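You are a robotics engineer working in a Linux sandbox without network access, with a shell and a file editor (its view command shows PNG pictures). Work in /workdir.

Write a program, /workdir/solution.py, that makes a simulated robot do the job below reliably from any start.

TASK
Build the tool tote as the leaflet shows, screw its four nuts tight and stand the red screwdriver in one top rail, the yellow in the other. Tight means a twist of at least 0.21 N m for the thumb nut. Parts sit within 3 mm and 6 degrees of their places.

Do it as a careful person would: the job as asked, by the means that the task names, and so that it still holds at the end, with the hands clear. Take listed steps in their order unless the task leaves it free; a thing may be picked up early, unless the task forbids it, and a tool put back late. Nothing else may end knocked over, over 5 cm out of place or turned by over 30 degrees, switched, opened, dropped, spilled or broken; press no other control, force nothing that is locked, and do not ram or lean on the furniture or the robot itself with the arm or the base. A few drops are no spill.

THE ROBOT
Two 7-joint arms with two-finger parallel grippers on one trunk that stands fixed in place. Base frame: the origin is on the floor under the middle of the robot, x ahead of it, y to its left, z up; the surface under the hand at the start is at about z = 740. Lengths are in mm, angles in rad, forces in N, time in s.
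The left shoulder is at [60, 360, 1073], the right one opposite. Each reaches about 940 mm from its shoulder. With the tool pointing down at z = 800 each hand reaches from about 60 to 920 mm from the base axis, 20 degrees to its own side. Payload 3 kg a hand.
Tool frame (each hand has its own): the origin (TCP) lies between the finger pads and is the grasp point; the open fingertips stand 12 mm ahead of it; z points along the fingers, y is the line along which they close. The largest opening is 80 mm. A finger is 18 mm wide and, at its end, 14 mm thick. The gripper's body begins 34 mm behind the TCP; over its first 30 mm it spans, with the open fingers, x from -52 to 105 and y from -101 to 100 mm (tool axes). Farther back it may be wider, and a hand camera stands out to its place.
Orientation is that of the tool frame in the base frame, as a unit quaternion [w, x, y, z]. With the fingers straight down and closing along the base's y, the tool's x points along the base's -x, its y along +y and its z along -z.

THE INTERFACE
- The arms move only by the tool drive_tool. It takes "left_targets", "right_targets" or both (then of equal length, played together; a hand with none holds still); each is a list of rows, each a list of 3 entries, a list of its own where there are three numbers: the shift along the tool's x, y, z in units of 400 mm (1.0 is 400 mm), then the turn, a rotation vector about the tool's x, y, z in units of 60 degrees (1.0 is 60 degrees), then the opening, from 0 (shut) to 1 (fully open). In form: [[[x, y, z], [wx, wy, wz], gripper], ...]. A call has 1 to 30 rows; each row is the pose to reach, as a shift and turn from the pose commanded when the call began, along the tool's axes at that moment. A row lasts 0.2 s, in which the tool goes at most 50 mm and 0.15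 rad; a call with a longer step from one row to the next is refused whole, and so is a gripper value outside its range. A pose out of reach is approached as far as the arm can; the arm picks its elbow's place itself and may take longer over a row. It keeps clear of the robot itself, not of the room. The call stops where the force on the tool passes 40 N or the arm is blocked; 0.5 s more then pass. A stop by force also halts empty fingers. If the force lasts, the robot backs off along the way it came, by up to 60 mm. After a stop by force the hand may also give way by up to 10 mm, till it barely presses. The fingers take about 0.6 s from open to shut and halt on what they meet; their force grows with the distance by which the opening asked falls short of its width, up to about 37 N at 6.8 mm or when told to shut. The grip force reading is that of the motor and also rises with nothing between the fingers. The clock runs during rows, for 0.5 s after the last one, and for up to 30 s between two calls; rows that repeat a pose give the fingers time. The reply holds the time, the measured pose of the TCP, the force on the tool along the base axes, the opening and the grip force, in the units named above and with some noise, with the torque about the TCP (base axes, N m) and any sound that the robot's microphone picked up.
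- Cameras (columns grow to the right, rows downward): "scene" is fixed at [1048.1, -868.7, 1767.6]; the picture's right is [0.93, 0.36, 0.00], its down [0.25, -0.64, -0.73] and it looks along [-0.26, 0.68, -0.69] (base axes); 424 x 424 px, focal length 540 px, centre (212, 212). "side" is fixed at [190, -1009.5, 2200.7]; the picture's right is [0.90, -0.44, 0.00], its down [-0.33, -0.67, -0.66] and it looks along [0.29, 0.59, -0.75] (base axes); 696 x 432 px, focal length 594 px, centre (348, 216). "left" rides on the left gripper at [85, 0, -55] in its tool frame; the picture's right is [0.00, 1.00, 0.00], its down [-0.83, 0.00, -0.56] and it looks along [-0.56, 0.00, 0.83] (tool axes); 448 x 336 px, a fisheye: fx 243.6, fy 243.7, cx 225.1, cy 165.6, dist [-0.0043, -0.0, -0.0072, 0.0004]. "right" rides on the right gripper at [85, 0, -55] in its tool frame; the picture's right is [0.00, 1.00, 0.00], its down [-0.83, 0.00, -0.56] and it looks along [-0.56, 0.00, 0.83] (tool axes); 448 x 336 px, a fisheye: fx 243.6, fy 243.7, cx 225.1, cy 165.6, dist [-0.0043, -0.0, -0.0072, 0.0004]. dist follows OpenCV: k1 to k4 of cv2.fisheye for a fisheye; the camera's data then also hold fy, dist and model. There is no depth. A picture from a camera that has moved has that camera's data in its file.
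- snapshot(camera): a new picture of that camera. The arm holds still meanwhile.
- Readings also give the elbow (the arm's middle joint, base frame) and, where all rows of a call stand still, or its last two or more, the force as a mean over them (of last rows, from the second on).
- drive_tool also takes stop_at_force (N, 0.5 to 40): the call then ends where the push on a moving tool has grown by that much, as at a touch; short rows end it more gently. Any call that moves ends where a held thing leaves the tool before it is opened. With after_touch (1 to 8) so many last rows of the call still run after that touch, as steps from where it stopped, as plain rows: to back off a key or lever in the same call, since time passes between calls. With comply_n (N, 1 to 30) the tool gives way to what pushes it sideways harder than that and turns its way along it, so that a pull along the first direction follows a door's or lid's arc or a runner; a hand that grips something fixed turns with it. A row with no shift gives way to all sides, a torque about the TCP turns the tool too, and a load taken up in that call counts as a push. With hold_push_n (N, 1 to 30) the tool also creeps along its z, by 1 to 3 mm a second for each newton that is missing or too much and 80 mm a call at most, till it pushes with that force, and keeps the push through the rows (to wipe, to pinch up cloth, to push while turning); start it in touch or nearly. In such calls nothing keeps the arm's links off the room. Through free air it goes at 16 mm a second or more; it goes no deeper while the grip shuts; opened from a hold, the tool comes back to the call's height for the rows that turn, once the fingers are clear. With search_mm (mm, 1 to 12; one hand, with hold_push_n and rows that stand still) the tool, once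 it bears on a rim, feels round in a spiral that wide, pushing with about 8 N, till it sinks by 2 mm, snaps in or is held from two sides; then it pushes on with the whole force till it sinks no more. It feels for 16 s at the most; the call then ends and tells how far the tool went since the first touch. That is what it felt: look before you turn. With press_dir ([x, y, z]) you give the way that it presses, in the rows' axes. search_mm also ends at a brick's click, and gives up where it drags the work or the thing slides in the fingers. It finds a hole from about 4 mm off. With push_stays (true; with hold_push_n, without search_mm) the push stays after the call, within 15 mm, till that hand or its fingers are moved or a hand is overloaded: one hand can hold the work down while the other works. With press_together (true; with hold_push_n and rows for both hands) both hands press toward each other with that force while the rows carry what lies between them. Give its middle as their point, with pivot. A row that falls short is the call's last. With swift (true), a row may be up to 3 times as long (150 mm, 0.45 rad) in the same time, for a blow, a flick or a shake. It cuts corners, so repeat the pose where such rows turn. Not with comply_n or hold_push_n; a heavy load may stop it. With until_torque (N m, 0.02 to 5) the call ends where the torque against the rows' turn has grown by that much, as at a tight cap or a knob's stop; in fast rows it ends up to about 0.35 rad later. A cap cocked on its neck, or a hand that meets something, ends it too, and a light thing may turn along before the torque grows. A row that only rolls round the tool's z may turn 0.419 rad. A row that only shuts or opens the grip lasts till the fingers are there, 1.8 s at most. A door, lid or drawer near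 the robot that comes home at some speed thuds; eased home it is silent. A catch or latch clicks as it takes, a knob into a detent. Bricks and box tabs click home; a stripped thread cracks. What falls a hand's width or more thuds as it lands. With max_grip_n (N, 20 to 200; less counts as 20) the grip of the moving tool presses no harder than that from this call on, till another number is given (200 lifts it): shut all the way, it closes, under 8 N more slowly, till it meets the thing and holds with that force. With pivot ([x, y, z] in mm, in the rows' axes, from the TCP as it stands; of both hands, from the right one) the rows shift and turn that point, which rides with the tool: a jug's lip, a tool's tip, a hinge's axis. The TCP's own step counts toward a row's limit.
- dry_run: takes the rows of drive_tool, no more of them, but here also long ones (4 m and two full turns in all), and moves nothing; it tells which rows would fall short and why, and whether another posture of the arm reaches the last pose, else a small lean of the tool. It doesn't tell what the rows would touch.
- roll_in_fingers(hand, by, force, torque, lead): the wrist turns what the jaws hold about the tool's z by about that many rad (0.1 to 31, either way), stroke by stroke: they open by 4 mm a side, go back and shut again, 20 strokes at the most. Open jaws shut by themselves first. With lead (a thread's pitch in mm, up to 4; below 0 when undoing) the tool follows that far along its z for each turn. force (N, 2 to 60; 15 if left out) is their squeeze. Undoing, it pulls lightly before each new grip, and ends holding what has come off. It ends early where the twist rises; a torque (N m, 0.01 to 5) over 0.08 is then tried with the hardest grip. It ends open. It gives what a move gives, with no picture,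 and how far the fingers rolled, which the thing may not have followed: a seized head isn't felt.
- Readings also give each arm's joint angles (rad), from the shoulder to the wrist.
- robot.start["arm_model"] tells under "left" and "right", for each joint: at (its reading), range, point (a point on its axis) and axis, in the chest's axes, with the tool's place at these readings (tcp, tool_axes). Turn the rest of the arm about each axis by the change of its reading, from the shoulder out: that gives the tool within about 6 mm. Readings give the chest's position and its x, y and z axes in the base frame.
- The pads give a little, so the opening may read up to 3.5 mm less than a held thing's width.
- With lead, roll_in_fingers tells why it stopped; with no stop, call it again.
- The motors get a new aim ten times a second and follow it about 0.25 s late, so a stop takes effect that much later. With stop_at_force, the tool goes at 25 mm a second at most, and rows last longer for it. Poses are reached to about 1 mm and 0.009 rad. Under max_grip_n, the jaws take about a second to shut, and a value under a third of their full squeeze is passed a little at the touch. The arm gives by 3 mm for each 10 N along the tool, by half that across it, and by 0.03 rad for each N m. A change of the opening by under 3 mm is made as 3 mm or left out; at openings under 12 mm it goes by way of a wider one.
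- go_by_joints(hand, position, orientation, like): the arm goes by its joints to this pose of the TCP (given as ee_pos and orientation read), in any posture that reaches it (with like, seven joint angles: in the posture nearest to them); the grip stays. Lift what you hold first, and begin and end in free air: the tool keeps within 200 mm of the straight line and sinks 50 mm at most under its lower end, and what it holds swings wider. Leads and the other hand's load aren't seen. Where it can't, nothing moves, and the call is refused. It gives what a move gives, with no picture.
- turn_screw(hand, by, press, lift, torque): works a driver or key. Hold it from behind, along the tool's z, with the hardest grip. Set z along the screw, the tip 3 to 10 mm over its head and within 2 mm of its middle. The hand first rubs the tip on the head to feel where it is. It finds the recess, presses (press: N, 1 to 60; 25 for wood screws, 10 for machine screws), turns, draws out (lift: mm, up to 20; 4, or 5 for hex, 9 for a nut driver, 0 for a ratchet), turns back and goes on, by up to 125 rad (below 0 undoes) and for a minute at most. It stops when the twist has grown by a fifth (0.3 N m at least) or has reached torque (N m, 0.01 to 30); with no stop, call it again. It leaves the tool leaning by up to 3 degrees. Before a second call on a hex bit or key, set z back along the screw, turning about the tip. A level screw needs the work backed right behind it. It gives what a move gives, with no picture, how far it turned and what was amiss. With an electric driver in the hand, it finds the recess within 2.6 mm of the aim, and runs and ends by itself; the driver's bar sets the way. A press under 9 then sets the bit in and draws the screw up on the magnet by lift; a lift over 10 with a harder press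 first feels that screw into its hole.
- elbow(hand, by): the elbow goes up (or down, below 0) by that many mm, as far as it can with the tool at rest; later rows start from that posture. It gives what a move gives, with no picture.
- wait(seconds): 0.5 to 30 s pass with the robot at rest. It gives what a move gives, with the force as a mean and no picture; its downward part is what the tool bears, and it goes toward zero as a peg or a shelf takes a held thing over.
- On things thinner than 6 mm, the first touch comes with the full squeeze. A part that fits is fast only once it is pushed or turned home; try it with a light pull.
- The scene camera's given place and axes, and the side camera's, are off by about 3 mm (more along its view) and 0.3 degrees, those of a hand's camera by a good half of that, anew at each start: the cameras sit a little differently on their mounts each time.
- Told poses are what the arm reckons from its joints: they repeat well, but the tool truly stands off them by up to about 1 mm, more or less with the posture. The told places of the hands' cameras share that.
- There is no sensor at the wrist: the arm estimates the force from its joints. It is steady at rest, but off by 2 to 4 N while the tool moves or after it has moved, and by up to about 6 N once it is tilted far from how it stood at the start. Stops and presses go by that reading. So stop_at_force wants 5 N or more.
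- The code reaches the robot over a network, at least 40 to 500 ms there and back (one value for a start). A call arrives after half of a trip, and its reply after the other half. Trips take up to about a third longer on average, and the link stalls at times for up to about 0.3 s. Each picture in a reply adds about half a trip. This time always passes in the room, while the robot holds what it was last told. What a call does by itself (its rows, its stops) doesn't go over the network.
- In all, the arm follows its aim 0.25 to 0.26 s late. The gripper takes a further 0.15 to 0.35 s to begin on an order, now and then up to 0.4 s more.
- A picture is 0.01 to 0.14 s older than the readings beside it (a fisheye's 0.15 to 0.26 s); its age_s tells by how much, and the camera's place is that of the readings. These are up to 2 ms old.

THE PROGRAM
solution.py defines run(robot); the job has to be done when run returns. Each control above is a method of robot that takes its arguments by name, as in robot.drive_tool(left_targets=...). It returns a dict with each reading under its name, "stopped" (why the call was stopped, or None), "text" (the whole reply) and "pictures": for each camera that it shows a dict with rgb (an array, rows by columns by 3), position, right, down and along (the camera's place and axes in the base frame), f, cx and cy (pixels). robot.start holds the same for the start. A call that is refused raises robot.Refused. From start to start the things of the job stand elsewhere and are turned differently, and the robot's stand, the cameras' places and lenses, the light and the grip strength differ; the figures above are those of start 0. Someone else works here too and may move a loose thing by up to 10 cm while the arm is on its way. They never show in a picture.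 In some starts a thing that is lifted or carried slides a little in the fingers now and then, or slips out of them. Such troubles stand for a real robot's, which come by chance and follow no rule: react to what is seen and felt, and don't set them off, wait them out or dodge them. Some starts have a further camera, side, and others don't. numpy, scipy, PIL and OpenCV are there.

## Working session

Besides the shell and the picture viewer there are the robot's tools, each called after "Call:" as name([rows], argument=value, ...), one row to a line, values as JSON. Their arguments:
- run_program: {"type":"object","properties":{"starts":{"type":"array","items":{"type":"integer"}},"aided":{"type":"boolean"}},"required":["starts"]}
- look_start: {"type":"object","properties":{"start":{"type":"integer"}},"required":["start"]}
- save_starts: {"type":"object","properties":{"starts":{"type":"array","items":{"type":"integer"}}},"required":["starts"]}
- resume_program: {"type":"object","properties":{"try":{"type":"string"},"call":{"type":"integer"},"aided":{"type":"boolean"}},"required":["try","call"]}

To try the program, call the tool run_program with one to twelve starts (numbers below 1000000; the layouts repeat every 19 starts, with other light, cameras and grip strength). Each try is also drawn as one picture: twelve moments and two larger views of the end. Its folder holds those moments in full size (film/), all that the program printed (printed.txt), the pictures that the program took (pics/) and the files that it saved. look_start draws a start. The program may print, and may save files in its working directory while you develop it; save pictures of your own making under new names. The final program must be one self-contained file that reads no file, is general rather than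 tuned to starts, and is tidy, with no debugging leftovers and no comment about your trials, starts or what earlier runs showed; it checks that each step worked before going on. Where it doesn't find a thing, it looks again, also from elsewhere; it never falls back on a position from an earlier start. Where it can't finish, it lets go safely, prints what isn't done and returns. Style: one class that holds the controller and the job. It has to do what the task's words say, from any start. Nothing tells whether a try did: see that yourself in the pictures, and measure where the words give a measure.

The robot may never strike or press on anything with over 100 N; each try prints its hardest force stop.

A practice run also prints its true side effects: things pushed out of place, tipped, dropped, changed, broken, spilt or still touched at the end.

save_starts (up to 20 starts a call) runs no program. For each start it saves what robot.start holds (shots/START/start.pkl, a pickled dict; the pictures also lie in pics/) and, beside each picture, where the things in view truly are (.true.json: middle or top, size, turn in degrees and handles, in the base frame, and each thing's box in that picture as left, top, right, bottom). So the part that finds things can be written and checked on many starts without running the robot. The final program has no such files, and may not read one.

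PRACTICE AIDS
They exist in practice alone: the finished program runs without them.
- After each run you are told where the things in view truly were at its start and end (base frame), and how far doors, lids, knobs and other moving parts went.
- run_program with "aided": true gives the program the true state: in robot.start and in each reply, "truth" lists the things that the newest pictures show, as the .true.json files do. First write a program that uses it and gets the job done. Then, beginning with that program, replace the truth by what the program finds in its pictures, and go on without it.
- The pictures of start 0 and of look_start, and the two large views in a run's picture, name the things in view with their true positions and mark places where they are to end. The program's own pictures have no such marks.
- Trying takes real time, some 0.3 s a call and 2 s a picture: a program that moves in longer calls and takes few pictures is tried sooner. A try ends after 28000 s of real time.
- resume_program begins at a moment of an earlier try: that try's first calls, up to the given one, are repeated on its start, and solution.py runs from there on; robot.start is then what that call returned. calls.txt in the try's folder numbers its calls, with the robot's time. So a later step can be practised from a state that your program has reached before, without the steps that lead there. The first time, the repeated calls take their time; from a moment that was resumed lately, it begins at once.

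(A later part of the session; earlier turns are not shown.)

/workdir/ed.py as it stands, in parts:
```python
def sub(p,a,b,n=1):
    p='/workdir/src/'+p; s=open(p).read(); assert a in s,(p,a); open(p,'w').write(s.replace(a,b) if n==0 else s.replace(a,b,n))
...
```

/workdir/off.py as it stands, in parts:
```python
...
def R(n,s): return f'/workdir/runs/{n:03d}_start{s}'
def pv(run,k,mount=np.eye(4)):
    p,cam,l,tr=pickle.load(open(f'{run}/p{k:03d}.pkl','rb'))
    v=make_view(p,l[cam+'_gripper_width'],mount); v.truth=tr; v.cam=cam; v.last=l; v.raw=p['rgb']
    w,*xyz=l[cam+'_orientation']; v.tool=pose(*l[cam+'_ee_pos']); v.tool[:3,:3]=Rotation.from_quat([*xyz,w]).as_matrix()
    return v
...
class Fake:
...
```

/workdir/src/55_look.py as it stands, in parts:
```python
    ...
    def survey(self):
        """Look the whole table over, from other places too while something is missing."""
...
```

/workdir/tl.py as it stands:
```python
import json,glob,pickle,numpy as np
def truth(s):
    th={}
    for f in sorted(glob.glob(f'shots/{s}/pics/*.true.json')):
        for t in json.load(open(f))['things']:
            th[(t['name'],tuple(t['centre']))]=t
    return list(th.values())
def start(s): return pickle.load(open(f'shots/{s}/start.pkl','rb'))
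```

```bash
cd /workdir; cat src/50_arms.py src/55_look.py
```

```text
# ---------------------------------------------------------------- the job

HANDS = ("left", "right")
SIDE = {"left": 1, "right": -1}
WORKTOP = ((530, 990), (-680, 680))
NEAR_EDGE, RIGHT_EDGE = 520.0, -480.0                       # the table reaches at least this far
LEAFLET_FOOT, LEAFLET_END = 935.0, -215.0                   # the leaflet leans back from beyond this x, left of this y
SITE = pose(630, -20, TABLE, 90)                            # about where both hands reach all of the tote
DITHER = [(0, 0, 0), (0, 0, 0), (0.7, 0, 0), (-0.7, 0, 0), (0, 0.7, 0), (0, -0.7, 0), (0, 0, 0.5), (0, 0, -0.5)]

# cost: of the grasp itself; cramp: what little room and a long way add to it
Hold = namedtuple("Hold", "hand grasp cost cramp")


class Trouble(Exception):
    """A step did not go as planned."""


class ToteBuilder:
    def __init__(self, robot):
        self.robot = robot
        self.now = robot.start
        chest = np.eye(4)
        chest[:3, :3], chest[:3, 3] = np.array(self.now["chest axes"]).T, self.now["chest position"]
        self.shoulder = {h: carry(chest, robot.start["arm_model"][h]["point"][1]) for h in HANDS}
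        self.bias = {h: np.zeros(3) for h in HANDS}         # the tool's reading less its place by the camera's data
        self.aim = {h: self.tcp(h) for h in HANDS}          # the pose last commanded
        self.opening = {h: 80.0 for h in HANDS}
        self.mount = {h: np.eye(4) for h in HANDS}          # how each camera truly sits
        self.calibrated = {h: False for h in HANDS}
        self.held = {h: None for h in HANDS}
        self.floor = None
        self.loose = []                                     # parts on the table
        self.built = [SimpleNamespace(kind="floor", seat=pose())]       # parts in the tote
        self.stands = []                                    # the boards' rack and the screwdrivers' block
        self.block_home = None                              # where the block stood, while it is pulled aside
        self.drag = None                                    # how the floor is going to be dragged
        self.sited = False                                  # whether the floor lies where it is to stay

    # ------------------------------------------------------------ the arms

    def tcp(self, hand):
        w, *xyz = self.now[hand + "_orientation"]
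        T = pose(*self.now[hand + "_ee_pos"] - self.bias[hand])
        T[:3, :3] = Rotation.from_quat([*xyz, w]).as_matrix()
        return T

    def width(self, hand):
        return self.now[hand + "_gripper_width"]

    def bearing(self, hand, point):
        arm = point - self.shoulder[hand]
        return np.degrees(np.arctan2(arm[1], arm[0]))

    def reaches(self, hand, T, spare=4.0):
        arm = posture(self.shoulder[hand], T)
        return arm.stretch > spare and abs(arm.turn) < WRIST_SWING - 15

    def pulled_in(self, hand, T, spare=4.0):
        """T, drawn toward the shoulder as far as the arm's length asks."""
        inward = unit((self.shoulder[hand] - T[:3, 3]) * (1, 1, 0))
        for _ in range(3):
            T = pose(*inward * max(0.0, spare - posture(self.shoulder[hand], T).stretch)) @ T
        return T

    def drive(self, hand, path, **options):
        """Take the tool through the poses, one to a row. Tells whether it was stopped by a force."""
        for first in range(0, len(path), 20):
            part = path[first:first + 20]
            steps = [untwist(inv(self.aim[hand]) @ T) for T in part]
            rows = [[(s[:3] / 400).tolist(), (s[3:] / 60).tolist(), self.opening[hand] / 80] for s in steps]
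            self.now = self.robot.drive_tool(**{hand + "_targets": rows}, **options)
            short = "out of reach" in self.now["text"]
            self.aim[hand] = part[-1]
            self.check_grip(hand)
            miss = untwist(inv(part[-1]) @ self.tcp(hand))
            if "hold_push_n" in options and not self.now["stopped"]:
                self.aim[hand] = self.tcp(hand)
            elif self.now["stopped"] or short or np.linalg.norm(miss[:3]) > 6 or np.linalg.norm(miss[3:]) > 3:
                self.aim[hand] = self.tcp(hand)
                if short or not options:
                    raise Trouble(f"the {hand} arm did not get where it was sent")
                return True
        return False

    def check_grip(self, hand):
        part = self.held[hand]
        if part and self.width(hand) < KINDS[part.kind].width - 4.5 - KINDS[part.kind].width / 8:
            self.held[hand], self.aim[hand] = None, self.tcp(hand)
            raise Trouble(f"a {KINDS[part.kind].name} slipped out of the fingers")

    def move(self, hand, T, step=40.0, turn=7.5, rest=0, **options):
        return self.drive(hand, between(self.shoulder[hand], self.aim[hand], T, step, turn) + [T] * rest, **options)

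    def grip(self, hand, opening):
        self.opening[hand] = float(opening)
        self.drive(hand, [self.aim[hand]] * 2)
        return self.width(hand)

    def settle(self, hand, T, points, within=0.45):
        """Move to T, and correct till these points of the tool's frame are where they should be."""
        for _ in range(4):
            self.move(hand, T, step=15, rest=1)
            miss = np.linalg.norm((carry(self.tcp(hand), points) - carry(T, points))[:, :2], axis=1).max()
            if miss < within:
                break
            self.aim[hand] = T @ twist(0.6 * untwist(inv(T) @ self.tcp(hand)))

    def travel(self, hand, T, rest=0):
        """Take the hand to T over everything on the table, with the other hand out of the way."""
        other = HANDS[hand == "left"]
        if apart(self.aim[other], self.home(other)) > 5 and apart(T, self.home(hand)) > 5:
            self.travel(other, self.home(other))
        shoulder, start, part = self.shoulder[hand], self.aim[hand], self.held[hand]
        cloud = self.cloud()
        low = 835 + (start[2, 3] - (start @ part.grasp)[2, 3]) if part else 935
        for height in np.arange(max(low, min(start[2, 3], T[2, 3])), 1150, 20):
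            A, B = (raised(P, max(0.0, height - P[2, 3])) for P in (start, T))
            across = [self.pulled_in(hand, P) for P in [A] + between(shoulder, A, B, 36)]
            if all(self.room(hand, P, 80, cloud, part) > 20 for P in across):
                break
        path = between(shoulder, start, across[0], 30) + across[1:] + between(shoulder, across[-1], T, 30)
        self.drive(hand, [self.pulled_in(hand, P, 2) for P in path] + [T] * rest)

    def home(self, hand):
        return tool((430, SIDE[hand] * 480, 1050))

    # ------------------------------------------------------------ room for the hand

    def things(self, *but):
        """Everything on the table as (kind, pose)."""
        parts = [(p.kind, p.pose) for p in self.loose + self.stands if not any(p is b for b in but)]
        return parts + [(p.kind, self.floor @ p.seat) for p in self.built if not any(p is b for b in but)]

    def cloud(self, *but):
        return heap(*(carry(T, SKINS[kind]) for kind, T in self.things(*but)))

    def room(self, hand, T, opening, cloud, part=None):
        """The gap, up to 25 mm, that the hand at T and the part in it leave to the table and the cloud's points."""
        corners = carry(T, RIG_CORNERS)
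        lowest = corners[:, 2].min()
        leaflet = np.maximum(LEAFLET_FOOT + 0.3 * (corners[:, 2] - TABLE) - corners[:, 0], LEAFLET_END - corners[:, 1])
        gaps = [25, lowest - TABLE, leaflet.min() + 10, arm_gap(self.shoulder[hand], T, cloud)]
        bodies = [(RIG, T, lowest), (Shape((), np.array(fingers(opening)), ()), T, T[2, 3] - 20)]
        if part:
            bodies.append((SHAPES[part.kind], T @ part.grasp, carry(T @ part.grasp, SKINS[part.kind])[:, 2].min()))
        for shape, place, bottom in bodies:
            points = carry(inv(place), above(cloud, bottom - 25))
            reach = np.abs(shape.boxes).max((0, 1), initial=40) + 25
            gaps.append(distance(shape, points[(np.abs(points[:, :2]) < reach[:2]).all(1)]).min(initial=25))
        return min(gaps)

    # ------------------------------------------------------------ looking

    def look(self, hand):
        picture = self.robot.snapshot(camera=hand)["pictures"][hand]
        view = make_view(picture, self.width(hand), self.mount[hand])
        view.by = hand
        change = self.tcp(hand)[:3, 3] - view.tool[:3, 3]
        self.bias[hand] = self.bias[hand] + change
        self.aim[hand] = pose(*-change) @ self.aim[hand]
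        return view

    def look_from(self, hand, T):
        self.travel(hand, self.pulled_in(hand, T, 8), rest=2)
        return self.look(hand)

    def sweep(self, hand, shift=0.0):
        """Pictures of the hand's half of the table: along its near edge, and back along the far one."""
        self.opening[hand] = 80.0
        ys = SIDE[hand] * (np.array([520, 350, 180, 10]) - shift)
        stations = [(650 + shift, y, 975, -15) for y in ys] + [(830 - shift, y, 955, 10) for y in ys[::-1]]
        return [self.look_from(hand, tool((x, y, z), self.bearing(hand, (x, y, z)) / 2, lean))
                for x, y, z, lean in stations]

    def calibrate(self, hand):
        """Find how the camera sits on the hand from pictures of the floor with only the last joint turned."""
        spot = self.pulled_in(hand, tool((*self.floor[:2, 3], 935)), 30)[:3, 3]
        shots = []
        for turn in (-90, 0, 90, 180):
            view = self.look_from(hand, tool(spot, self.bearing(hand, spot) - SIDE[hand] * turn))
            T, quality, spread = fit(SHAPES["floor"], self.floor, [view], (4, 4, 3, 0.4, 0.4, 1.5))
            if quality > 0.55 and spread[:3].max() < 0.5:
                shots.append((view.told, inv(view.pose) @ T))
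        if len(shots) < 3:
            return False
        points = [(x, y, z) for x, y in RODS for z in (DECK, ROD_TOP)]

        def misses(x):
            floor = carry(self.floor @ pose(x[6], x[7], 0, x[8]), points)
            gaps = [carry(told @ twist(x) @ seen, points) - floor for told, seen in shots]
            return np.r_[np.ravel(gaps), x[:3] / 2, x[3:6] / 0.2]

        x = least_squares(misses, np.zeros(9)).x
        self.mount[hand] = twist(x)
        self.floor = self.floor @ pose(x[6], x[7], 0, x[8])
        return True

    def screens(self, T, *but):
        return [(SHAPES[kind], place) for kind, place in self.things(*but) if apart(place, T) < 260]

    def find(self, views, kind, count=1, area=WORKTOP):
        """The poses of up to so many parts of a kind that stand outside the tote, the surest first."""
        found = []
        for score, T in candidates(views, kind, area, count + 4):
            if kind != "floor" and (np.abs((inv(self.floor) @ T)[:2, 3]) < (137, 82)).all():
                continue
            near = nearest_views(views, kind, T)
            shape = self.tote() if kind == "floor" else SHAPES[kind]
            ways = [T, T @ pose(yaw=180)] if kind in ("rail", "floor") else [T]
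            foot = [(SHAPES["rack"], raised(T, -6))] if kind in BOARDS else []
            sigma = (6 if kind in BOARDS else 3, 3, 0, 0, 0, 3 if KINDS[kind].turn else 0)
            T, quality, _ = max((fit(shape, P, near, sigma, foot) for P in ways), key=lambda f: f[1])
            if score * quality > KINDS[kind].sure:
                found.append((score * quality, T))
        return [T for _, T in sorted(found, key=lambda f: -f[0])[:count]]

    def wanted(self, kind):
        """The seats of a kind that are still empty."""
        return [seat for seat in KINDS[kind].seats
                if not any(p.kind == kind and apart(p.seat, seat) < 10 for p in self.built)]

    def find_boards(self, views):
        """The rack and the boards that are still wanted, traced from the tall handle board."""
        for handle in self.find(views, "handle"):
            ways = [handle @ pose(yaw=a) @ inv(IN_RACK[-1][1]) for a in (0, 180)]
            load = merged([(SHAPES[kind], place) for kind, place in IN_RACK if self.wanted(kind)])
            rack = max((fit(load, T, nearest_views(views, "rack", T, 4), (3, 2, 0, 0, 0, 1.5), [(SHAPES["rack"], T)])
                        for T in ways), key=lambda f: f[1])[0]
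            self.stands.append(SimpleNamespace(kind="rack", pose=rack))
            for kind in BOARDS:
                fits = []
                for place in [place for k, place in IN_RACK if k == kind]:
                    others = [(SHAPES[k], rack @ P) for k, P in IN_RACK if P is not place and self.wanted(k)]
                    near = nearest_views(views, kind, rack @ place, 4)
                    fits.append(fit(SHAPES[kind], rack @ place, near, (20, 1, 0, 1, 0, 0.5),
                                    others + [(SHAPES["rack"], rack)]))
                fits = sorted(fits, key=lambda f: -f[1])[:len(self.wanted(kind))]
                self.loose += [SimpleNamespace(kind=kind, pose=T, q=quality) for T, quality, _ in fits if quality > 0.3]

    def recognise(self, views):
        """Find all that is not yet in the tote. Tells whether nothing is missing."""
        self.loose, self.stands = [], []
        if self.wanted("handle"):
            self.find_boards(views)
        for kind in SMALL + DRIVERS:
            if self.wanted(kind):
                self.loose += [SimpleNamespace(kind=kind, pose=T) for T in self.find(views, kind, len(self.wanted(kind)))]
        feet = np.array([p.pose[:2, 3] for p in self.loose if p.kind in DRIVERS])
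        if len(feet) == 2:
            along = np.degrees(np.arctan2(*(feet[1] - feet[0])[::-1]))
            self.stands.append(SimpleNamespace(kind="block", pose=pose(*feet.mean(0), TABLE, along)))
        return all(sum(p.kind == kind for p in self.loose) == len(self.wanted(kind)) for kind in KINDS)

    def tote(self):
        """All that is built, as one shape in the floor's frame."""
        return merged([(SHAPES[p.kind], p.seat) for p in self.built])

    def survey(self):
        """Look the whole table over, from other places too while something is missing."""
        views = []
        for shift in (0, 60, -50):
            views += [view for hand in HANDS for view in self.sweep(hand, shift)]
            floors = self.find(views, "floor")
            if not floors:
                continue
            self.floor = floors[0]
            for hand in HANDS[::-1]:
                self.calibrated[hand] = self.calibrated[hand] or self.calibrate(hand)
            for view in views:
                view.pose = view.told @ self.mount[view.by]
            if self.recognise(views) and all(self.calibrated.values()):
                return
        raise Trouble("not all parts can be found")

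    def sight(self, hand, part, spread):
        """Refine a loose part's pose from a new picture."""
        view, info = self.look(hand), KINDS[part.kind]
        lean = 1.0 if part.kind in BOARDS + DRIVERS else 0.1
        sigma = (spread, spread, 0.7, lean, lean if part.kind in DRIVERS else 0.1, spread / 2 if info.turn else 0)
        T, quality, left = fit(SHAPES[part.kind], part.pose, [view], sigma, self.screens(part.pose, part))
        log("sight", part.kind, untwist(inv(part.pose) @ T), round(quality, 2), left)
        if quality < 0.3:
            raise Trouble(f"a {info.name} is not where it was")
        part.pose = T

    def sight_tote(self, view, spread):
        """Refine the tote's pose from a picture."""
        part = self.held[view.by]
        held = [(SHAPES[part.kind], view.tool @ part.grasp)] if part else []
        sigma = (spread, spread, 1, 0.2, 0.2, spread / 3)
        T, quality, left = fit(self.tote(), self.floor, [view], sigma, held)
        log("tote", untwist(inv(self.floor) @ T), round(quality, 2), left)
        if quality < 0.3:
            raise Trouble("the tote is not where it was")
        self.floor = T

    def sight_held(self, view, spread):
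        """Refine how the held part sits in the fingers, which leave it free only between their pads."""
        part = self.held[view.by]
        to_camera = inv(view.pose) @ view.tool
        term = (view, SHAPES[part.kind], lambda x: to_camera @ twist(x) @ part.grasp, screens_for(view, []))
        tip = spread if part.kind in DRIVERS else 0.4
        x, quality, left = align([term], (spread, 0.4, spread, tip, spread, 0.4))
        log("held", x, round(quality, 2), left)
        if quality < 0.25:
            raise Trouble(f"a {KINDS[part.kind].name} has moved in the fingers")
        part.grasp = twist(x) @ part.grasp
```

```bash
cd /workdir; cat src/60_plan.py src/80_job.py src/dev.txt x/full.txt rs.py mk.sh
```

```text
    # ------------------------------------------------------------ planning

    def way_cost(self, hand, way, opening, cloud, least):
        """What it costs for the hand to pass these poses with little room; 0 if it can't."""
        if not all(self.reaches(hand, T) for T in way):
            return 0.0
        gap = 25.0
        for T in way:
            gap = min(gap, self.room(hand, T, opening, cloud))
            if gap < least:
                return 0.0
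        return (26 - gap) / 10

    def approach(self, hand, part, grasp):
        """The poses that the hand passes to take a part."""
        T = part.pose @ grasp
        return [T, T @ pose(z=-45), self.pulled_in(hand, T @ pose(z=-110), 6), raised(T, lift(part.kind))]

    def holds(self, part, cloud, hands=HANDS, ways=None):
        """The ways to get hold of a part, those with the cheapest grasp first."""
        for (cost, grasp), hand in itertools.product(ways or GRASPS[part.kind], hands):
            T = part.pose @ grasp
            tight = self.reaches(hand, T) and self.way_cost(hand, self.approach(hand, part, grasp), gape(part.kind), cloud, 4)
            if tight:
                yield Hold(hand, grasp, cost, tight + abs(T[1, 3] - self.shoulder[hand][1]) / 1000)

    def plan(self, part, places, entry, hands=HANDS, ways=None, keep_off=NOTHING):
        """The cheapest move of a part to one of the (cost, pose) places, from that height straight down."""
        cloud, best = self.cloud(part), None
        there = heap(cloud, keep_off)
        for hand, grasp, cost, cramp in self.holds(part, cloud, hands, ways):
            if best and cost + 1 > best.cost:
                break
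            held, first = squared(grasp), split(self.shoulder[hand], part.pose @ grasp)[6]
            for (extra, place), turn in itertools.product(places, turns(part.kind)):
                T = place @ turn @ held
                facing = (self.floor[:2, 3] - T[:2, 3]) @ T[:2, 0] / 300 if entry else 0.0
                total = cost + cramp + extra + 0.5 + facing
                if (best and total >= best.cost) or not self.reaches(hand, T):
                    continue
                total += abs(split(self.shoulder[hand], T)[6] - first) / 300
                if best and total >= best.cost:
                    continue
                way = [raised(T, h) for h in (0, entry / 2, entry + 25)] + [T @ pose(z=-30)]
                tight = self.way_cost(hand, way, KINDS[part.kind].width + 12, there, 2.5)
                if tight and (not best or total + tight / 2 < best.cost):
                    best = SimpleNamespace(cost=total + tight / 2, part=part, hand=hand, grasp=grasp, place=place @ turn)
        return best

    def plan_seat(self, part):
        """The cheapest move of a part into the tote."""
        places = [(0.0, self.floor @ seat) for seat in self.wanted(part.kind)]
        return self.plan(part, places, KINDS[part.kind].entry, ways=UPRIGHT_ON_NUT if part.kind == "nut" else None)

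    def handy(self, part, keep_off):
        """Whether the right hand could pick a part up with little lean if these points were in the way too."""
        ways = [way for way in GRASPS[part.kind] if way[0] < (1 if part.kind == "nut" else 5)]
        return any(self.holds(part, heap(self.cloud(part), keep_off), ["right"], ways))

    def hemmed(self, part, tote):
        """Whether the screwdrivers and the finished tote will leave the hands too little room at a part."""
        fixed = heap(tote, *(carry(p.pose, SKINS[p.kind]) for p in self.loose + self.stands
                             if p.kind in DRIVERS + ("block",)))
        return not any(hold.cramp < 2.2 and hold.cost < 9 for hold in self.holds(part, fixed))

    def if_moved(self, parts, shift, test, part):
        """What the test would say of a part if these parts were shifted."""
        poses = [p.pose for p in parts]
        for p in parts:
            p.pose = shift @ p.pose
        answer = test(part)
        for p, T in zip(parts, poses):
            p.pose = T
        return answer

    def if_at(self, part, place, test):
        return self.if_moved([part], place @ inv(part.pose), test, part)

    def plan_aside(self, part, keep_off, good):
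        """The cheapest move of a part to a free spot that passes the test, away from these points."""
        if not any(self.holds(part, self.cloud(part))):
            return None
        tree = cKDTree(np.r_[self.cloud(part), keep_off][:, :2])
        rim, places = footprint(part.kind), []
        for x, y, yaw in itertools.product(range(550, 860, 20), range(-450, 460, 20),
                                           range(0, KINDS[part.kind].turn or 1, 45)):
            T = pose(x, y, TABLE, yaw)
            points = carry(T, rim)[:, :2]
            gap = tree.query(points, distance_upper_bound=60)[0].min()
            if gap > 20 and (points > (NEAR_EDGE + 10, RIGHT_EDGE + 10)).all() and points[:, 0].max() < LEAFLET_FOOT - 20:
                places.append((max(0, 50 - gap) / 15 + apart(T, part.pose) / 400 + max(0, y + 150) / 200, T))
        places = (p for p in sorted(places, key=lambda p: p[0])[:400] if self.if_at(part, p[1], good))
        for _ in range(8):
            move = self.plan(part, list(itertools.islice(places, 8)), 0, keep_off=keep_off)
            if move:
                return move
        return None

    def plan_slide(self, part, ways, shifts, good):
        """The first of these slides, as (x, y, yaw) in the part's frame, after which it passes the test."""
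        cloud = self.cloud(part)
        around = self.cloud(part, *[p for p in self.stands if p.kind == "rack" and part.kind in BOARDS])
        tree, rim = cKDTree(around[:, :2]), footprint(part.kind)
        slack = min(8.0, tree.query(carry(part.pose, rim)[:, :2])[0].min() - 2)
        starts = list(itertools.islice(self.holds(part, cloud, ways=ways), 8))
        for shift in shifts if starts else ():
            route = [part.pose @ pose(x, y, 0, yaw) for x, y, yaw in np.linspace((0, 0, 0), shift, 9)[1:]]
            rims = np.array([carry(T, rim)[:, :2] for T in route])
            if tree.query(rims)[0].min() < slack or (rims[-1] < (NEAR_EDGE, RIGHT_EDGE)).any():
                continue
            for hand, grasp, _, _ in starts:
                if self.way_cost(hand, [T @ grasp for T in route[1::2]], gape(part.kind), cloud, 4):
                    if self.if_at(part, route[-1], good):
                        return SimpleNamespace(part=part, hand=hand, grasp=grasp, place=route[-1])
                    break
        return None

    def block_load(self):
        """The screwdrivers' block and the screwdrivers in it."""
        return [p for p in self.stands + self.loose if p.kind in ("block",) + DRIVERS]

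    def small(self, *but):
        return [p for p in self.loose if p.kind in SMALL and not any(p is b for b in but)]

    def plan_pull(self, shift):
        """A pull of the screwdrivers' block along its length by the screwdriver that goes ahead, small parts apart."""
        block, *drivers = load = self.block_load()
        driver = max(drivers, key=lambda p: p.pose[:2, 3] @ shift)
        route = [pose(*shift * share) for share in (0.25, 0.5, 0.75, 1.0)]
        swept = np.concatenate([carry(T @ block.pose, footprint("block")) for T in route])
        around = self.cloud(*load, *self.small())
        right = min([RIGHT_EDGE] + [T[1, 3] for _, T in self.things()]) - 30
        if (swept[:, :2] > (NEAR_EDGE, right)).all() and cKDTree(around[:, :2]).query(swept[:, :2])[0].min() > 8:
            for hand, grasp, _, _ in self.holds(driver, self.cloud(driver)):
                if self.way_cost(hand, [T @ driver.pose @ grasp for T in route], gape("red"), self.cloud(*load), 4):
                    return SimpleNamespace(part=driver, hand=hand, grasp=grasp, shift=route[-1], swept=swept)
        return None

    def site_cost(self, T):
        """How badly the floor at T suits: the right hand turns all nuts, the left one brings all boards."""
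        def lack(hand, seats, height):
            spots = [(T @ seat)[:3, 3] + (0, 0, height) for seat in seats]
            return max(0.0, 15 - min(posture(self.shoulder[hand], tool(p)).stretch for p in spots))

        points = carry(T, FLOOR_RIM)
        tall = [carry(p.pose, (x, 0, 0)) for p in self.loose if p.kind in DRIVERS + ("handle",)
                for x in ((-60, 0, 60) if p.kind == "handle" else (0,))]
        crowded = max([0.0] + [135 - np.linalg.norm((points - p)[:, :2], axis=1).min() for p in tall])
        return lack("right", KINDS["nut"].seats, 15) + lack("left", KINDS["short"].seats, 62) / 5 + \
            max(0.0, NEAR_EDGE - points[:, 0].min()) + crowded / 10

    def routes(self):
        """Ways to drag the floor to a good site, as lists of its poses, the best first."""
        fixed = cKDTree(np.concatenate([carry(p.pose, SKINS[p.kind]) for p in self.stands])[:, :2])
        small = [carry(p.pose, footprint(p.kind)) for p in self.small()]
        start = np.r_[self.floor[:2, 3], yaw_of(self.floor)]
        slack = min(20.0, fixed.query(carry(self.floor, FLOOR_RIM)[:, :2])[0].min() - 1)
        sites = []
        for x, y, yaw in itertools.product((612, 630, 650, 670), range(-150, 70, 20), range(0, 180, 10)):
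            T = pose(x, y, TABLE, yaw)
            gap = fixed.query(carry(T, FLOOR_RIM)[:, :2])[0].min()
            if gap > 20:
                sites.append((self.site_cost(T) + max(0, 50 - gap) / 20, np.array([x, y, yaw], float)))
        found = []
        for (cost, end), half in itertools.product(sorted(sites, key=lambda s: s[0])[:30], (0, 180)):
            end = np.r_[end[:2], start[2] + wrap(end[2] + half - start[2])]
            if abs(end[2] - start[2]) > 125:
                continue
            for shares in ((0.5, 0.5, 0.5), (0.5, 0.9, 0.1), (0.9, 0.5, 0.1), (0.1, 0.9, 0.3), (0.9, 0.9, 0.2)):
                via = start + (end - start) * shares
                steps = np.r_[np.linspace(start, via, 6)[1:], np.linspace(via, end, 6)[1:]]
                route = [pose(x, y, TABLE, yaw) for x, y, yaw in steps]
                rims = np.array([carry(T, FLOOR_RIM)[:, :2] for T in route])
                if fixed.query(rims)[0].min() > slack and rims[..., 0].min() > NEAR_EDGE - 40:
                    blocked = sum(in_way(route, points) for points in small)
                    found.append((cost + blocked + abs(end[2] - start[2]) / 60 + np.std(shares), route))
        return [route for _, route in sorted(found, key=lambda f: f[0])]

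    def plan_drag(self):
        """A route for the floor, and the post, hand and grasp to drag it by."""
        posts = [p for p in self.built if p.kind == "post"]
        cloud = heap(*(carry(p.pose, SKINS[p.kind]) for p in self.loose if p.kind in DRIVERS + BOARDS))
        for route in self.routes()[:25]:
            for (cost, grasp), post, hand in itertools.product(GRASPS["post"], posts, HANDS[::-1]):
                way = [self.floor @ post.seat @ grasp @ pose(z=-110)] + \
                    [T @ post.seat @ grasp for T in [self.floor] + route]
                yaws = [split(self.shoulder[hand], T)[6] for T in way]
                if cost < 7 and np.abs(np.diff(yaws)).max() < 90 and self.way_cost(hand, way, 52, cloud, 10):
                    return SimpleNamespace(route=route, post=post, hand=hand, grasp=grasp)
        return None

    # ------------------------------------------------------------ the steps of the leaflet

    def bring_floor(self):
        """Do the next thing that leads to the floor lying where both hands can work on it, with room around."""
        if self.drag is None and self.site_cost(self.floor) > 25:
            self.drag = self.plan_drag()
            if not self.drag:
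                raise Trouble("the floor can't be brought within reach")
        route = self.drag.route if self.drag else [self.floor]
        if self.clear_way(route):
            return
        if self.block_home is not None:
            self.return_block(self.kept_free(route))
        elif self.drag:
            self.drag_floor(self.drag)
            self.drag = None
        else:
            self.sited = True

    def step(self):
        """Do the next thing that is due. Tells whether there was one."""
        kind = next((kind for kind in KINDS if self.wanted(kind)), None)
        if not kind:
            return False
        parts = [p for p in self.loose if p.kind == kind]
        move = min(filter(None, map(self.plan_seat, parts)), default=None,
                   key=lambda m: m.cost + apart(m.part.pose, SITE) / 200)
        keep_off = self.kept_free([self.floor])
        if len(self.built) > 1 and not self.sited and not (kind == "post" and move and move.cost < 4):
            self.bring_floor()
        elif kind in DRIVERS and self.block_home is not None:
            self.return_block(keep_off)
        elif move:
            self.put_in(move)
        elif not (kind in SMALL and self.put_aside(parts, keep_off, self.plan_seat)
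                  or self.make_room(parts, keep_off, self.plan_seat)):
            raise Trouble(f"a {KINDS[kind].name} can't be brought to its place")
        return True



# ======================================================================= dev
import builtins, pickle, time, traceback
np.set_printoptions(precision=2, suppress=True, linewidth=200)
LOG = open('log.txt', 'w')
def log(*a): builtins.print(*a, file=LOG, flush=True)
class Spy:
    def __init__(s, robot): s.r = robot; s.start = robot.start; s.Refused = robot.Refused; s.n = 0; s.last = robot.start; s.truth = {}; s.k = 0
    def __getattr__(s, name):
        def call(**kw):
            r = getattr(s.r, name)(**kw); s.n += 1
            if name == 'snapshot':
                cam = kw['camera']
                pickle.dump((r['pictures'][cam], cam, {k: v for k, v in s.last.items() if k not in ('pictures', 'arm_model')}, r.get('truth')), open(f'p{s.k:03d}.pkl', 'wb'))
                log(f'  #{s.n} pic {s.k} {cam}'); s.k += 1; s.shot = r
                return r
            if name == 'dry_run': return r
            s.last = r
            h = kw.get('hand') or ('left' if 'left_targets' in kw else 'right')
            extra = [l for l in r['text'].split('\n') if not l.startswith(('left', 'right', 'time_s', 'chest', 'truth')) or ' hand ' in l]
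            o = {k: (len(v) if k.endswith('targets') else v) for k, v in kw.items() if k != 'hand'}
            log(f"  #{s.n} t={r['time_s']} {name[:5]} {h[0]} {list(o.values())} p={r[h+'_ee_pos']} F={r[h+'_wrist_force']} T={r[h+'_torque']} w={r[h+'_gripper_width']} g={r[h+'_grip_force']}", r['stopped'] or '', *extra)
            return r
        return call
STATE = None
def checkpoint(b, i):
    pickle.dump((b.robot.n, {k: v for k, v in b.__dict__.items() if k not in ('robot', 'now')}), open(f'ck{i:02d}.pkl', 'wb'))
    log(f"== ck{i} call {b.robot.n} t={b.robot.last['time_s']} built {len(b.built) - 1} cpu {time.process_time():.0f}")
def begin(robot):
    robot = Spy(robot)
    if STATE:
        import base64
        robot.n, d = pickle.loads(base64.b64decode(STATE)); b = ToteBuilder.__new__(ToteBuilder); b.__dict__.update(d); b.robot = robot; b.now = robot.start
        return b
    b = ToteBuilder(robot); b.survey(); log('mount', untwist(b.mount['left']), untwist(b.mount['right']), 'floor', untwist(b.floor))
    return b
def run(robot):
    try:
        b = begin(robot)
        for i in range(60):
            checkpoint(b, i)
            if not b.wanted('rail'): break
            if not b.step(): break
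    except Exception: log(traceback.format_exc()[-700:])
# rs.py RUN START CK [tail] : build a resume version; prints the call number
import sys,pickle,base64,subprocess
n,s,k=map(int,sys.argv[1:4]); d=open(f'runs/{n:03d}_start{s}/ck{k:02d}.pkl','rb').read()
t=open('x/full.txt').read().replace('STATE = None','STATE = %r'%base64.b64encode(d))
if len(sys.argv)>4: t+='\n'+open(sys.argv[4]).read()
open('x/tmp.txt','w').write(t); subprocess.run(['./mk.sh','x/tmp.txt']); print('call',pickle.loads(d)[0])
#!/bin/bash
# mk.sh [tail]  -> dev build with src/dev.txt + tail ; mk.sh final -> clean build
cd /workdir
if [ "$1" = final ]; then cat src/*.py > solution.py; else cat src/*.py src/dev.txt $1 > solution.py; fi
python -m py_compile solution.py && wc -l solution.py
```

```bash
cd /workdir; cat src/65_handle.py; cat off.py
```

```text
    # ------------------------------------------------------------ handling

    def come_to(self, hand, part, grasp):
        """Come near a part along the tool's axis, looking at it twice."""
        self.opening[hand] = gape(part.kind)
        self.travel(hand, self.pulled_in(hand, part.pose @ grasp @ pose(z=-110), 6), rest=2)
        self.sight(hand, part, 4)
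        self.move(hand, part.pose @ grasp @ pose(z=-45), step=25, rest=2)
        self.sight(hand, part, 1.5)

    def take_hold(self, hand, part, grasp):
        info = KINDS[part.kind]
        self.come_to(hand, part, grasp)
        goal = upright(part.pose) @ grasp
        self.move(hand, goal @ pose(z=-28), step=25)
        if self.move(hand, goal, step=5, rest=1, stop_at_force=10) and apart3(self.tcp(hand), goal) > 3:
            raise Trouble(f"the fingers met something on the way to a {info.name}")
        if not info.width - 4.5 < self.grip(hand, 0) < info.width + 2.5:
            raise Trouble(f"the fingers did not close on a {info.name}")
        part.grasp = inv(squared(grasp))

    def pick(self, move):
        hand, part = move.hand, move.part
        self.take_hold(hand, part, move.grasp)
        self.held[hand] = part
        self.loose = [p for p in self.loose if p is not part]
        self.move(hand, self.aim[hand] @ part.grasp @ pose(z=lift(part.kind)) @ inv(part.grasp), step=10)

    def let_go(self, hand, kind):
        """Open a little, and draw back along the tool's axis."""
        self.held[hand] = None
        self.grip(hand, KINDS[kind].width + 12)
        self.move(hand, self.aim[hand] @ pose(z=-45), step=15, rest=2)

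    def set_down(self, hand, place):
        part = self.held[hand]
        self.travel(hand, raised(place, 40) @ inv(part.grasp), rest=2)
        self.sight_held(self.look(hand), 3)
        self.move(hand, raised(place, 8) @ inv(part.grasp), step=15)
        self.move(hand, raised(place, -2) @ inv(part.grasp), step=4, stop_at_force=6)
        part.pose = place
        self.loose.append(part)
        self.let_go(hand, part.kind)
        self.sight(hand, part, 2)

    def put_aside(self, parts, keep_off, good=None):
        """Take the first of the parts that can be taken to a free spot. Tells whether there was one."""
        for part in parts:
            move = self.plan_aside(part, keep_off, good or (lambda p: self.handy(p, keep_off)))
            if move:
                self.pick(move)
                self.set_down(move.hand, move.place)
                return True
        return False

    def put_in(self, move):
        """Take a part and lower it into its seat."""
        hand, part, info = move.hand, move.part, KINDS[move.part.kind]
        seat = inv(self.floor) @ move.place
        self.pick(move)
        self.travel(hand, raised(self.floor @ seat, info.entry + 25) @ inv(part.grasp), rest=2)
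        ends = SHAPES[part.kind].boxes.reshape(-1, 3)[:, :1].max(initial=0) * np.array([[1, 0, 0], [-1, 0, 0]])
        height = info.entry
        for attempt, (dx, dy, yaw) in enumerate(DITHER):
            view = self.look(hand)
            self.sight_held(view, 3 if attempt == 0 else 1)
            self.sight_tote(view, 3 if attempt == 0 else 1)
            place = upright(self.floor @ seat) @ pose(dx, dy, 0, yaw)
            goal = place @ inv(part.grasp)
            self.settle(hand, raised(goal, height + 5), carry(part.grasp, ends))
            self.look(hand)
            self.move(hand, raised(goal, -4), step=5, stop_at_force=8)
            height = self.tcp(hand)[2, 3] - goal[2, 3]
            log("height", part.kind, attempt, round(height, 1))
            if height < 2:
                break
            self.look(hand)
            self.move(hand, raised(self.aim[hand], 7), step=5, rest=2)
        else:
            raise Trouble(f"a {info.name} does not go into its place")
        self.look(hand)
        self.let_go(hand, part.kind)
        view = self.look(hand)
        self.sight_tote(view, 1.5)
        T, quality, left = fit(SHAPES[part.kind], self.floor @ seat, [view], (1, 1, 2, 1.5, 1.5, 1.5 * bool(info.turn)),
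                               self.screens(self.floor @ seat))
        log("seated", part.kind, untwist(inv(self.floor @ seat) @ T), round(quality, 2), left)
        self.built.append(SimpleNamespace(kind=part.kind, seat=seat))

    def slide_board(self, board, good):
        """Draw a long board along its slot, so that the hand can take it beside the handle board."""
        move = self.plan_slide(board, AT_BOARD_END, [(side * x, 0, 0) for x in (60, 70, 50) for side in (1, -1)], good)
        if move:
            shift = inv(board.pose) @ move.place
            self.take_hold(move.hand, board, move.grasp)
            self.move(move.hand, raised(board.pose @ shift @ move.grasp, 0.5), step=8, stop_at_force=15)
            board.pose = upright(self.tcp(move.hand) @ board.grasp)
            self.let_go(move.hand, board.kind)
        return bool(move)

    def slide_rail(self, rail, good):
        """Draw a rail over the table with the fingertips on its top, to where the fingers can get around it."""
        shifts = itertools.product(range(-150, 151, 30), range(-150, 151, 30), (0, 30, -30, 60, -60))
        shifts = sorted(shifts, key=lambda s: np.hypot(*s[:2]) + 1.5 * abs(s[2]))[1:]
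        move = self.plan_slide(rail, ON_RAIL_TOP, shifts, good)
        if move:
            hand = move.hand
            self.come_to(hand, rail, move.grasp)
            self.move(hand, raised(rail.pose @ move.grasp, 6), step=20)
            self.move(hand, raised(rail.pose @ move.grasp, -3), step=4, stop_at_force=5)
            start = self.aim[hand]
            path = between(self.shoulder[hand], start, upright(move.place) @ inv(upright(rail.pose)) @ start, 10, 4)
            self.drive(hand, [start] * 3 + path, hold_push_n=8, press_dir=(-start[2, :3]).tolist())
            rail.pose = pose(*(self.tcp(hand) @ inv(move.grasp))[:2, 3], TABLE, yaw_of(self.tcp(hand) @ inv(move.grasp)))
            self.move(hand, raised(self.aim[hand], 10), step=10)
            self.move(hand, self.aim[hand] @ pose(z=-60), rest=2)
            self.sight(hand, rail, 8)
        return bool(move)

    def pull_block(self, move, keep_off):
        """Pull the screwdrivers' block, unless a part has to be taken out of its way first."""
        tree = cKDTree(move.swept[:, :2])
        blocking = [p for p in self.small() if tree.query(carry(p.pose, footprint(p.kind))[:, :2])[0].min() < 8]
        if blocking:
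            return self.put_aside(blocking, np.r_[keep_off, move.swept])
        hand, driver, block = move.hand, move.part, self.block_load()[0]
        self.block_home = block.pose if self.block_home is None else self.block_home
        self.take_hold(hand, driver, move.grasp)
        start = self.aim[hand]
        self.move(hand, move.shift @ start, step=8, stop_at_force=12)
        for part in self.block_load():
            part.pose = pose(*(self.aim[hand] - start)[:2, 3]) @ part.pose
        self.let_go(hand, driver.kind)
        if apart(block.pose, self.block_home) < 20:
            self.block_home = None
        return True

    def shift_block(self, part, keep_off):
        """Pull the screwdrivers' block aside if only that lets a hand get at the part."""
        def in_reach(p):
            return any(hold.cramp < 2.2 for hold in self.holds(p, self.cloud(*self.small()), ways=touches(p.kind)))

        load = self.block_load()
        if len(load) == 3 and not in_reach(part):
            for length, side in itertools.product((40, 70, 100, 130, 160), (1, -1)):
                shift = load[0].pose[:2, 0] * side * length
                move = self.if_moved(load, pose(*shift), in_reach, part) and self.plan_pull(shift)
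                if move and self.pull_block(move, keep_off):
                    return True
        return False

    def return_block(self, keep_off):
        """Pull the screwdrivers' block back to where it stood."""
        block = self.block_load()[0]
        along = block.pose[:2, 0]
        move = self.plan_pull(along * (along @ (self.block_home - block.pose)[:2, 3]))
        if not (move and self.pull_block(move, keep_off)):
            raise Trouble("the screwdrivers' block can't be put back")

    def clear_around(self, part, keep_off):
        """Take away one of the small parts that keep the hand from this one."""
        others = self.small(part)
        for hold in itertools.islice(self.holds(part, self.cloud(part, *others), ways=touches(part.kind)), 12):
            way = self.approach(hold.hand, part, hold.grasp)

            def clear(p):
                return self.way_cost(hold.hand, way, gape(part.kind), heap(carry(p.pose, SKINS[p.kind])), 4)

            if self.put_aside([p for p in others if not clear(p)], keep_off, lambda p: clear(p) and self.handy(p, keep_off)):
                return True
        return False

    def kept_free(self, route):
        """Points that parts must not be put near: the floor's route, the tote at its end, the block's way back."""
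        points = [carry(route[-1], FINISHED)] + [carry(T, FLOOR_RIM * 1.15) for T in route]
        if self.block_home is not None:
            points.append(carry(self.block_home, SKINS["block"]))
        return np.concatenate(points)

    def make_room(self, parts, keep_off, good):
        """Do one thing that brings one of the parts nearer to passing the test. Tells whether there was one."""
        return any(p.kind == "long" and self.slide_board(p, good) for p in parts) or \
            any(p.kind == "rail" and self.slide_rail(p, good) for p in parts) or \
            any(p.kind in SMALL and self.shift_block(p, keep_off) for p in parts) or \
            any(self.clear_around(p, keep_off) for p in parts)

    def clear_way(self, route):
        """Move one part that lies on the floor's route or would be out of reach later. Tells whether there was one."""
        keep_off, tote = self.kept_free(route), carry(route[-1], FINISHED)
        blocking = [p for p in self.small() if len(route) > 1 and in_way(route, carry(p.pose, SKINS[p.kind]))]
        parts = blocking + [p for p in self.small(*blocking) if self.hemmed(p, tote)]
        if self.put_aside(parts, keep_off):
            return True
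        stuck = [p for p in parts if not self.handy(p, NOTHING)]

        def good(part):
            return (any(part is p for p in stuck) and self.handy(part, NOTHING)) or \
                not (in_way(route, carry(part.pose, SKINS[part.kind])) or self.hemmed(part, tote))

        if self.make_room(parts, keep_off, good):
            return True
        if blocking:
            raise Trouble(f"a {KINDS[blocking[0].kind].name} lies in the floor's way")
        return False

    def drag_floor(self, drag):
        """Drag the floor by one of its posts."""
        hand, post = drag.hand, SimpleNamespace(kind="post", pose=self.floor @ drag.post.seat)
        self.built = [p for p in self.built if p is not drag.post]
        try:
            self.take_hold(hand, post, drag.grasp)
        finally:
            self.built.append(drag.post)
        stops = [self.aim[hand]] + [T @ drag.post.seat @ drag.grasp for T in drag.route]
        self.drive(hand, [T for A, B in zip(stops, stops[1:]) for T in between(self.shoulder[hand], A, B, 12, 4)])
        self.floor = drag.route[-1]
        self.let_go(hand, "post")
        self.look_at_tote(hand)

    def look_at_tote(self, hand):
        spot = self.floor[:3, 3] + (-30, 0, 250)
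        self.sight_tote(self.look_from(hand, tool(spot, self.bearing(hand, spot) / 2)), 9)

import glob,pickle,json,sys,time
exec(''.join(open(f).read() for f in sorted(glob.glob('/workdir/src/*.py'))))
from tl import truth,start
def svrun(s): return f'runs/{"004" if s<10 else "005"}_start{s}'
CAM_IN_TOOL=np.eye(4); CAM_IN_TOOL[:3,:3]=np.array([[0,1,0],[-.8275,0,-.5614],[-.5614,0,.8275]]).T; CAM_IN_TOOL[:3,3]=(85,0,-55)
def oldview(run,n,mount=np.eye(4)):
    p,l=pickle.load(open(f'{run}/{n}.pkl','rb'))
    v=make_view(p,79.9,mount); v.tool=v.told@inv(CAM_IN_TOOL); return v
def R(n,s): return f'/workdir/runs/{n:03d}_start{s}'
def pv(run,k,mount=np.eye(4)):
    p,cam,l,tr=pickle.load(open(f'{run}/p{k:03d}.pkl','rb'))
    v=make_view(p,l[cam+'_gripper_width'],mount); v.truth=tr; v.cam=cam; v.last=l; v.raw=p['rgb']
    w,*xyz=l[cam+'_orientation']; v.tool=pose(*l[cam+'_ee_pos']); v.tool[:3,:3]=Rotation.from_quat([*xyz,w]).as_matrix()
    return v
def tpose(t,dyaw=0): return pose(t['centre'][0],t['centre'][1],t['foot_top_z'][0],t['yaw']+dyaw)
def draw(v,items=(),sc=3,others=(),gamma=.8):
    im=cv2.resize((255*(getattr(v,'raw',v.rgb)[:,:,::-1].clip(0,255)/255)**gamma).astype(np.uint8),None,fx=sc,fy=sc,interpolation=cv2.INTER_CUBIC)
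    for i,(shape,T) in enumerate(items):
        A=inv(v.pose)@T
        e=seen_edges(v,shape,A,screens_for(v,list(others)+[it for j,it in enumerate(items) if j!=i]))
        for a,b in pixels(v,carry(A,e)):
            a,b=a+.3*(b-a),a+.7*(b-a)
            cv2.line(im,tuple(np.rint(((a+.5)*sc-.5)*16).astype(int)),tuple(np.rint(((b+.5)*sc-.5)*16).astype(int)),(255,0,255),1,cv2.LINE_AA,4)
    return im
def mont(ims,ncol,name='v/a.png'):
    ims=list(ims)
    while len(ims)%ncol: ims.append(ims[0]*0)
    cv2.imwrite('/workdir/'+name,np.vstack([np.hstack(ims[i:i+ncol]) for i in range(0,len(ims),ncol)]))
np.set_printoptions(precision=2,suppress=True,linewidth=170)
class Fake:
    def __init__(s,st): s.start=st
def builder(s=0): return ToteBuilder(Fake(start(s%19)))
if __name__=='__main__':
    n,s,sc,nc=int(sys.argv[1]),int(sys.argv[2]),float(sys.argv[3]),int(sys.argv[4])
    mont([draw(pv(R(n,s),int(k)),sc=sc) for k in sys.argv[5:]],nc)

COL={'floor':(90,160,210),'post':(60,60,60),'short':(0,150,0),'long':(0,150,0),'divider':(0,110,190),'handle':(200,0,0),'rail':(0,120,255),'nut':(0,0,0),'red':(0,0,255),'yellow':(0,200,230),'rack':(200,200,200),'block':(170,170,170)}
def plot(items,title='',sc=.42,extra=()):
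    im=np.full((int(560*sc),int(1240*sc),3),255,np.uint8)
    P=lambda p: np.c_[(660-p[:,1])*sc,(1030-p[:,0])*sc].round().astype(np.int32)
    for y in (360,-360): cv2.circle(im,tuple(P(np.array([[60,y]]))[0].tolist()),int(800*sc),(225,225,225),1)
    cv2.line(im,*[tuple(q) for q in P(np.array([[515,700],[515,-700]])).tolist()],(180,180,180))
    for k,T in sorted(items,key=lambda i:i[0] not in('rack','block','floor')):
        cv2.fillConvexPoly(im,cv2.convexHull(P(carry(T,SKINS[k]))),COL[k])
    for k,T in extra: cv2.polylines(im,[cv2.convexHull(P(carry(T,SKINS[k])))],True,(255,0,255))
    cv2.putText(im,title,(4,14),0,.5,(0,0,0)); im[-1]=0; im[:,-1]=0
    return im
def load(s):
    b=builder(s); b.floor,b.loose,b.stands=pickle.load(open(f'/workdir/x/w{s}.pkl','rb')); return b
def fk(st,hand,q):
    m=st['arm_model'][hand]; chest=np.eye(4); chest[:3,:3]=np.array(st['chest axes']).T; chest[:3,3]=st['chest position']
    T=chest.copy(); out=[]
    for p,a,at,qq in zip(m['point'],m['axis'],m['at'],q):
        p=np.array(p,float); a=np.array(a,float); out.append((carry(T,p),T[:3,:3]@a))
        T=T@pose(*p)@twist([0,0,0,*np.degrees(a*(qq-at))])@pose(*-p)
    return out,carry(T,m['tcp'])
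```

```bash
cd /workdir; cat dry.py; python - <<'E'
from ed import sub
sub('50_arms','''        return parts + [(p.kind, self.floor @ p.seat) for p in self.built if not any(p is b for b in but)]''','''        built = [p for p in self.built if self.floor is not None and not any(p is b for b in but)]
        return parts + [(p.kind, self.floor @ p.seat) for p in built]''')
E
cat ed.py; ./mk.sh x/full.txt
```

```text
# kinematic dry run of the planning on the offline worlds
from off import *
import off, traceback
off.log=lambda *a:None
class Dry(ToteBuilder):
    def tcp(s,h): return s.aim[h] if hasattr(s,'aim') else ToteBuilder.tcp(s,h)
    def drive(s,h,path,**o):
        for T in path:
            st,tu,*_=posture(s.shoulder[h],T)
            if st<0 or abs(tu)>161: s.notes.add(f'REACH {h} {st:.0f} {tu:.0f} {s.story[-1:]} {traceback.extract_stack()[-3].name} {traceback.extract_stack()[-4].name}')
        s.rows+=len(path); s.calls+=1; s.aim[h]=path[-1]; return False
    def width(s,h): return s.w
    def take_hold(s,h,p,g): s.w=KINDS[p.kind].width; ToteBuilder.take_hold(s,h,p,g)
    def look(s,h): return SimpleNamespace(by=h,skip=1)
    def sight(s,*a): pass
    sight_tote=sight_held=sight
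    def pick(s,m):
        lean=np.degrees(np.arccos(-m.grasp[2,2])); s.story.append(f"{m.part.kind[:2]}{m.hand[0].upper()}{'>' if m.place[2,3]<741 else ''}"+(f'/{lean:.0f}' if lean>1 else '')+(f'${m.cost:.0f}' if m.cost>4 else ''))
        ToteBuilder.pick(s,m)
    def plan_slide(s,p,*a):
        m=ToteBuilder.plan_slide(s,p,*a); s.story.append(f"slide-{p.kind[:2]}"+(f"{m.hand[0].upper()}{apart(m.place,p.pose):.0f}/{np.degrees(np.arccos(-m.grasp[2,2])):.0f}" if m else 'X')); return m
    def pull_block(s,m,k): s.story.append(f'PULL{np.hypot(*m.shift[:2,3]):.0f}'); return ToteBuilder.pull_block(s,m,k)
    def look_at_tote(s,h):
        ToteBuilder.look_at_tote(s,h); s.story.append(f'DRAG({s.floor[0,3]:.0f},{s.floor[1,3]:.0f},{yaw_of(s.floor):.0f}|{s.site_cost(s.floor):.0f})'); s.mid=s.things()
off.fit=lambda sh,T,*a,**k:(T,1,0)
def dry(n,w=None):
    b=Dry(Fake(start(n%19))); b.floor,b.loose,b.stands=w or pickle.load(open(f'x/w{n}.pkl','rb')); b.notes=set(); b.rows=b.calls=0; b.story=[]; b.mid=first=b.things(); t=time.time()
    try:
        for i in range(50):
            if not b.step() or time.time()-t>70: break
    except Trouble as e: b.story.append('TROUBLE '+str(e)); b.mid=b.things()
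    except Exception: b.story.append(traceback.format_exc()[-600:])
    st=' '.join(b.story).replace('shL shL loL','..').replace('slide-loL60/10 loL diL diL','..').replace('slide-loL60/0 loL diL diL','..')
    print(n,st,*list(b.notes)[:2],f'[{b.rows*.2+b.calls:.0f}s cpu {time.time()-t:.0f}]',flush=True)
    return plot(b.mid,str(n),extra=[i for i in first if i[0] in('floor','post','nut','rail')])
if __name__=='__main__':
    for n in map(int,sys.argv[1:]): cv2.imwrite(f'v/d{n}.png',dry(n))
def sub(p,a,b,n=1):
    p='/workdir/src/'+p; s=open(p).read(); assert a in s,(p,a); open(p,'w').write(s.replace(a,b) if n==0 else s.replace(a,b,n))
def cut(p,a,b,new):
    p='/workdir/src/'+p; s=open(p).read(); i=s.index(a); j=s.index(b,i+1) if b else len(s); open(p,'w').write(s[:i]+new+s[j:])
1491 solution.pyTraceback (most recent call last):
  File "<stdin>", line 2, in <module>
  File "/workdir/ed.py", line 2, in sub
    p='/workdir/src/'+p; s=open(p).read(); assert a in s,(p,a); open(p,'w').write(s.replace(a,b) if n==0 else s.replace(a,b,n))
                           ~~~~^^^
FileNotFoundError: [Errno 2] No such file or directory: '/workdir/src/50_arms'
```

```bash
cd /workdir; cat > ed.py <<'E'
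import glob
def P(p): return glob.glob('/workdir/src/'+p+'*')[0]
def sub(p,a,b,n=1):
    p=P(p); s=open(p).read(); assert a in s,(p,a); open(p,'w').write(s.replace(a,b) if n==0 else s.replace(a,b,n))
def cut(p,a,b,new):
    p=P(p); s=open(p).read(); i=s.index(a); j=s.index(b,i+1) if b else len(s); open(p,'w').write(s[:i]+new+s[j:])
E
python - <<'E'
from ed import sub
sub('50','''        return parts + [(p.kind, self.floor @ p.seat) for p in self.built if not any(p is b for b in but)]''','''        built = [p for p in self.built if self.floor is not None and not any(p is b for b in but)]
        return parts + [(p.kind, self.floor @ p.seat) for p in built]''')
E
./mk.sh x/full.txt
cat > t.py <<'E'
from off import *
import off,traceback
off.log=print
class S(ToteBuilder):
    def drive(s,h,path,**o): s.aim[h]=path[-1]; return False
    def look(s,h):
        s.k=getattr(s,'k',-1)+1; v=pv(R(8,27),s.k); v.by=h; return v
b=S(Fake(start(27%19)))
try: b.survey()
except Exception: print(traceback.format_exc()[-600:])
print(b.k,len(b.loose))
E
python t.py
```

```text
1492 solution.py
ir/t.py", line 9, in <module>
    try: b.survey()
         ~~~~~~~~^^
  File "<string>", line 954, in survey
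  File "<string>", line 866, in calibrate
  File "<string>", line 851, in look_from
  File "/workdir/t.py", line 7, in look
    s.k=getattr(s,'k',-1)+1; v=pv(R(8,27),s.k); v.by=h; return v
                               ~~^^^^^^^^^^^^^
  File "/workdir/off.py", line 11, in pv
    p,cam,l,tr=pickle.load(open(f'{run}/p{k:03d}.pkl','rb'))
                           ~~~~^^^^^^^^^^^^^^^^^^^^^^^^^^^^
FileNotFoundError: [Errno 2] No such file or directory: '/workdir/runs/008_start27/p023.pkl'

23 0
```

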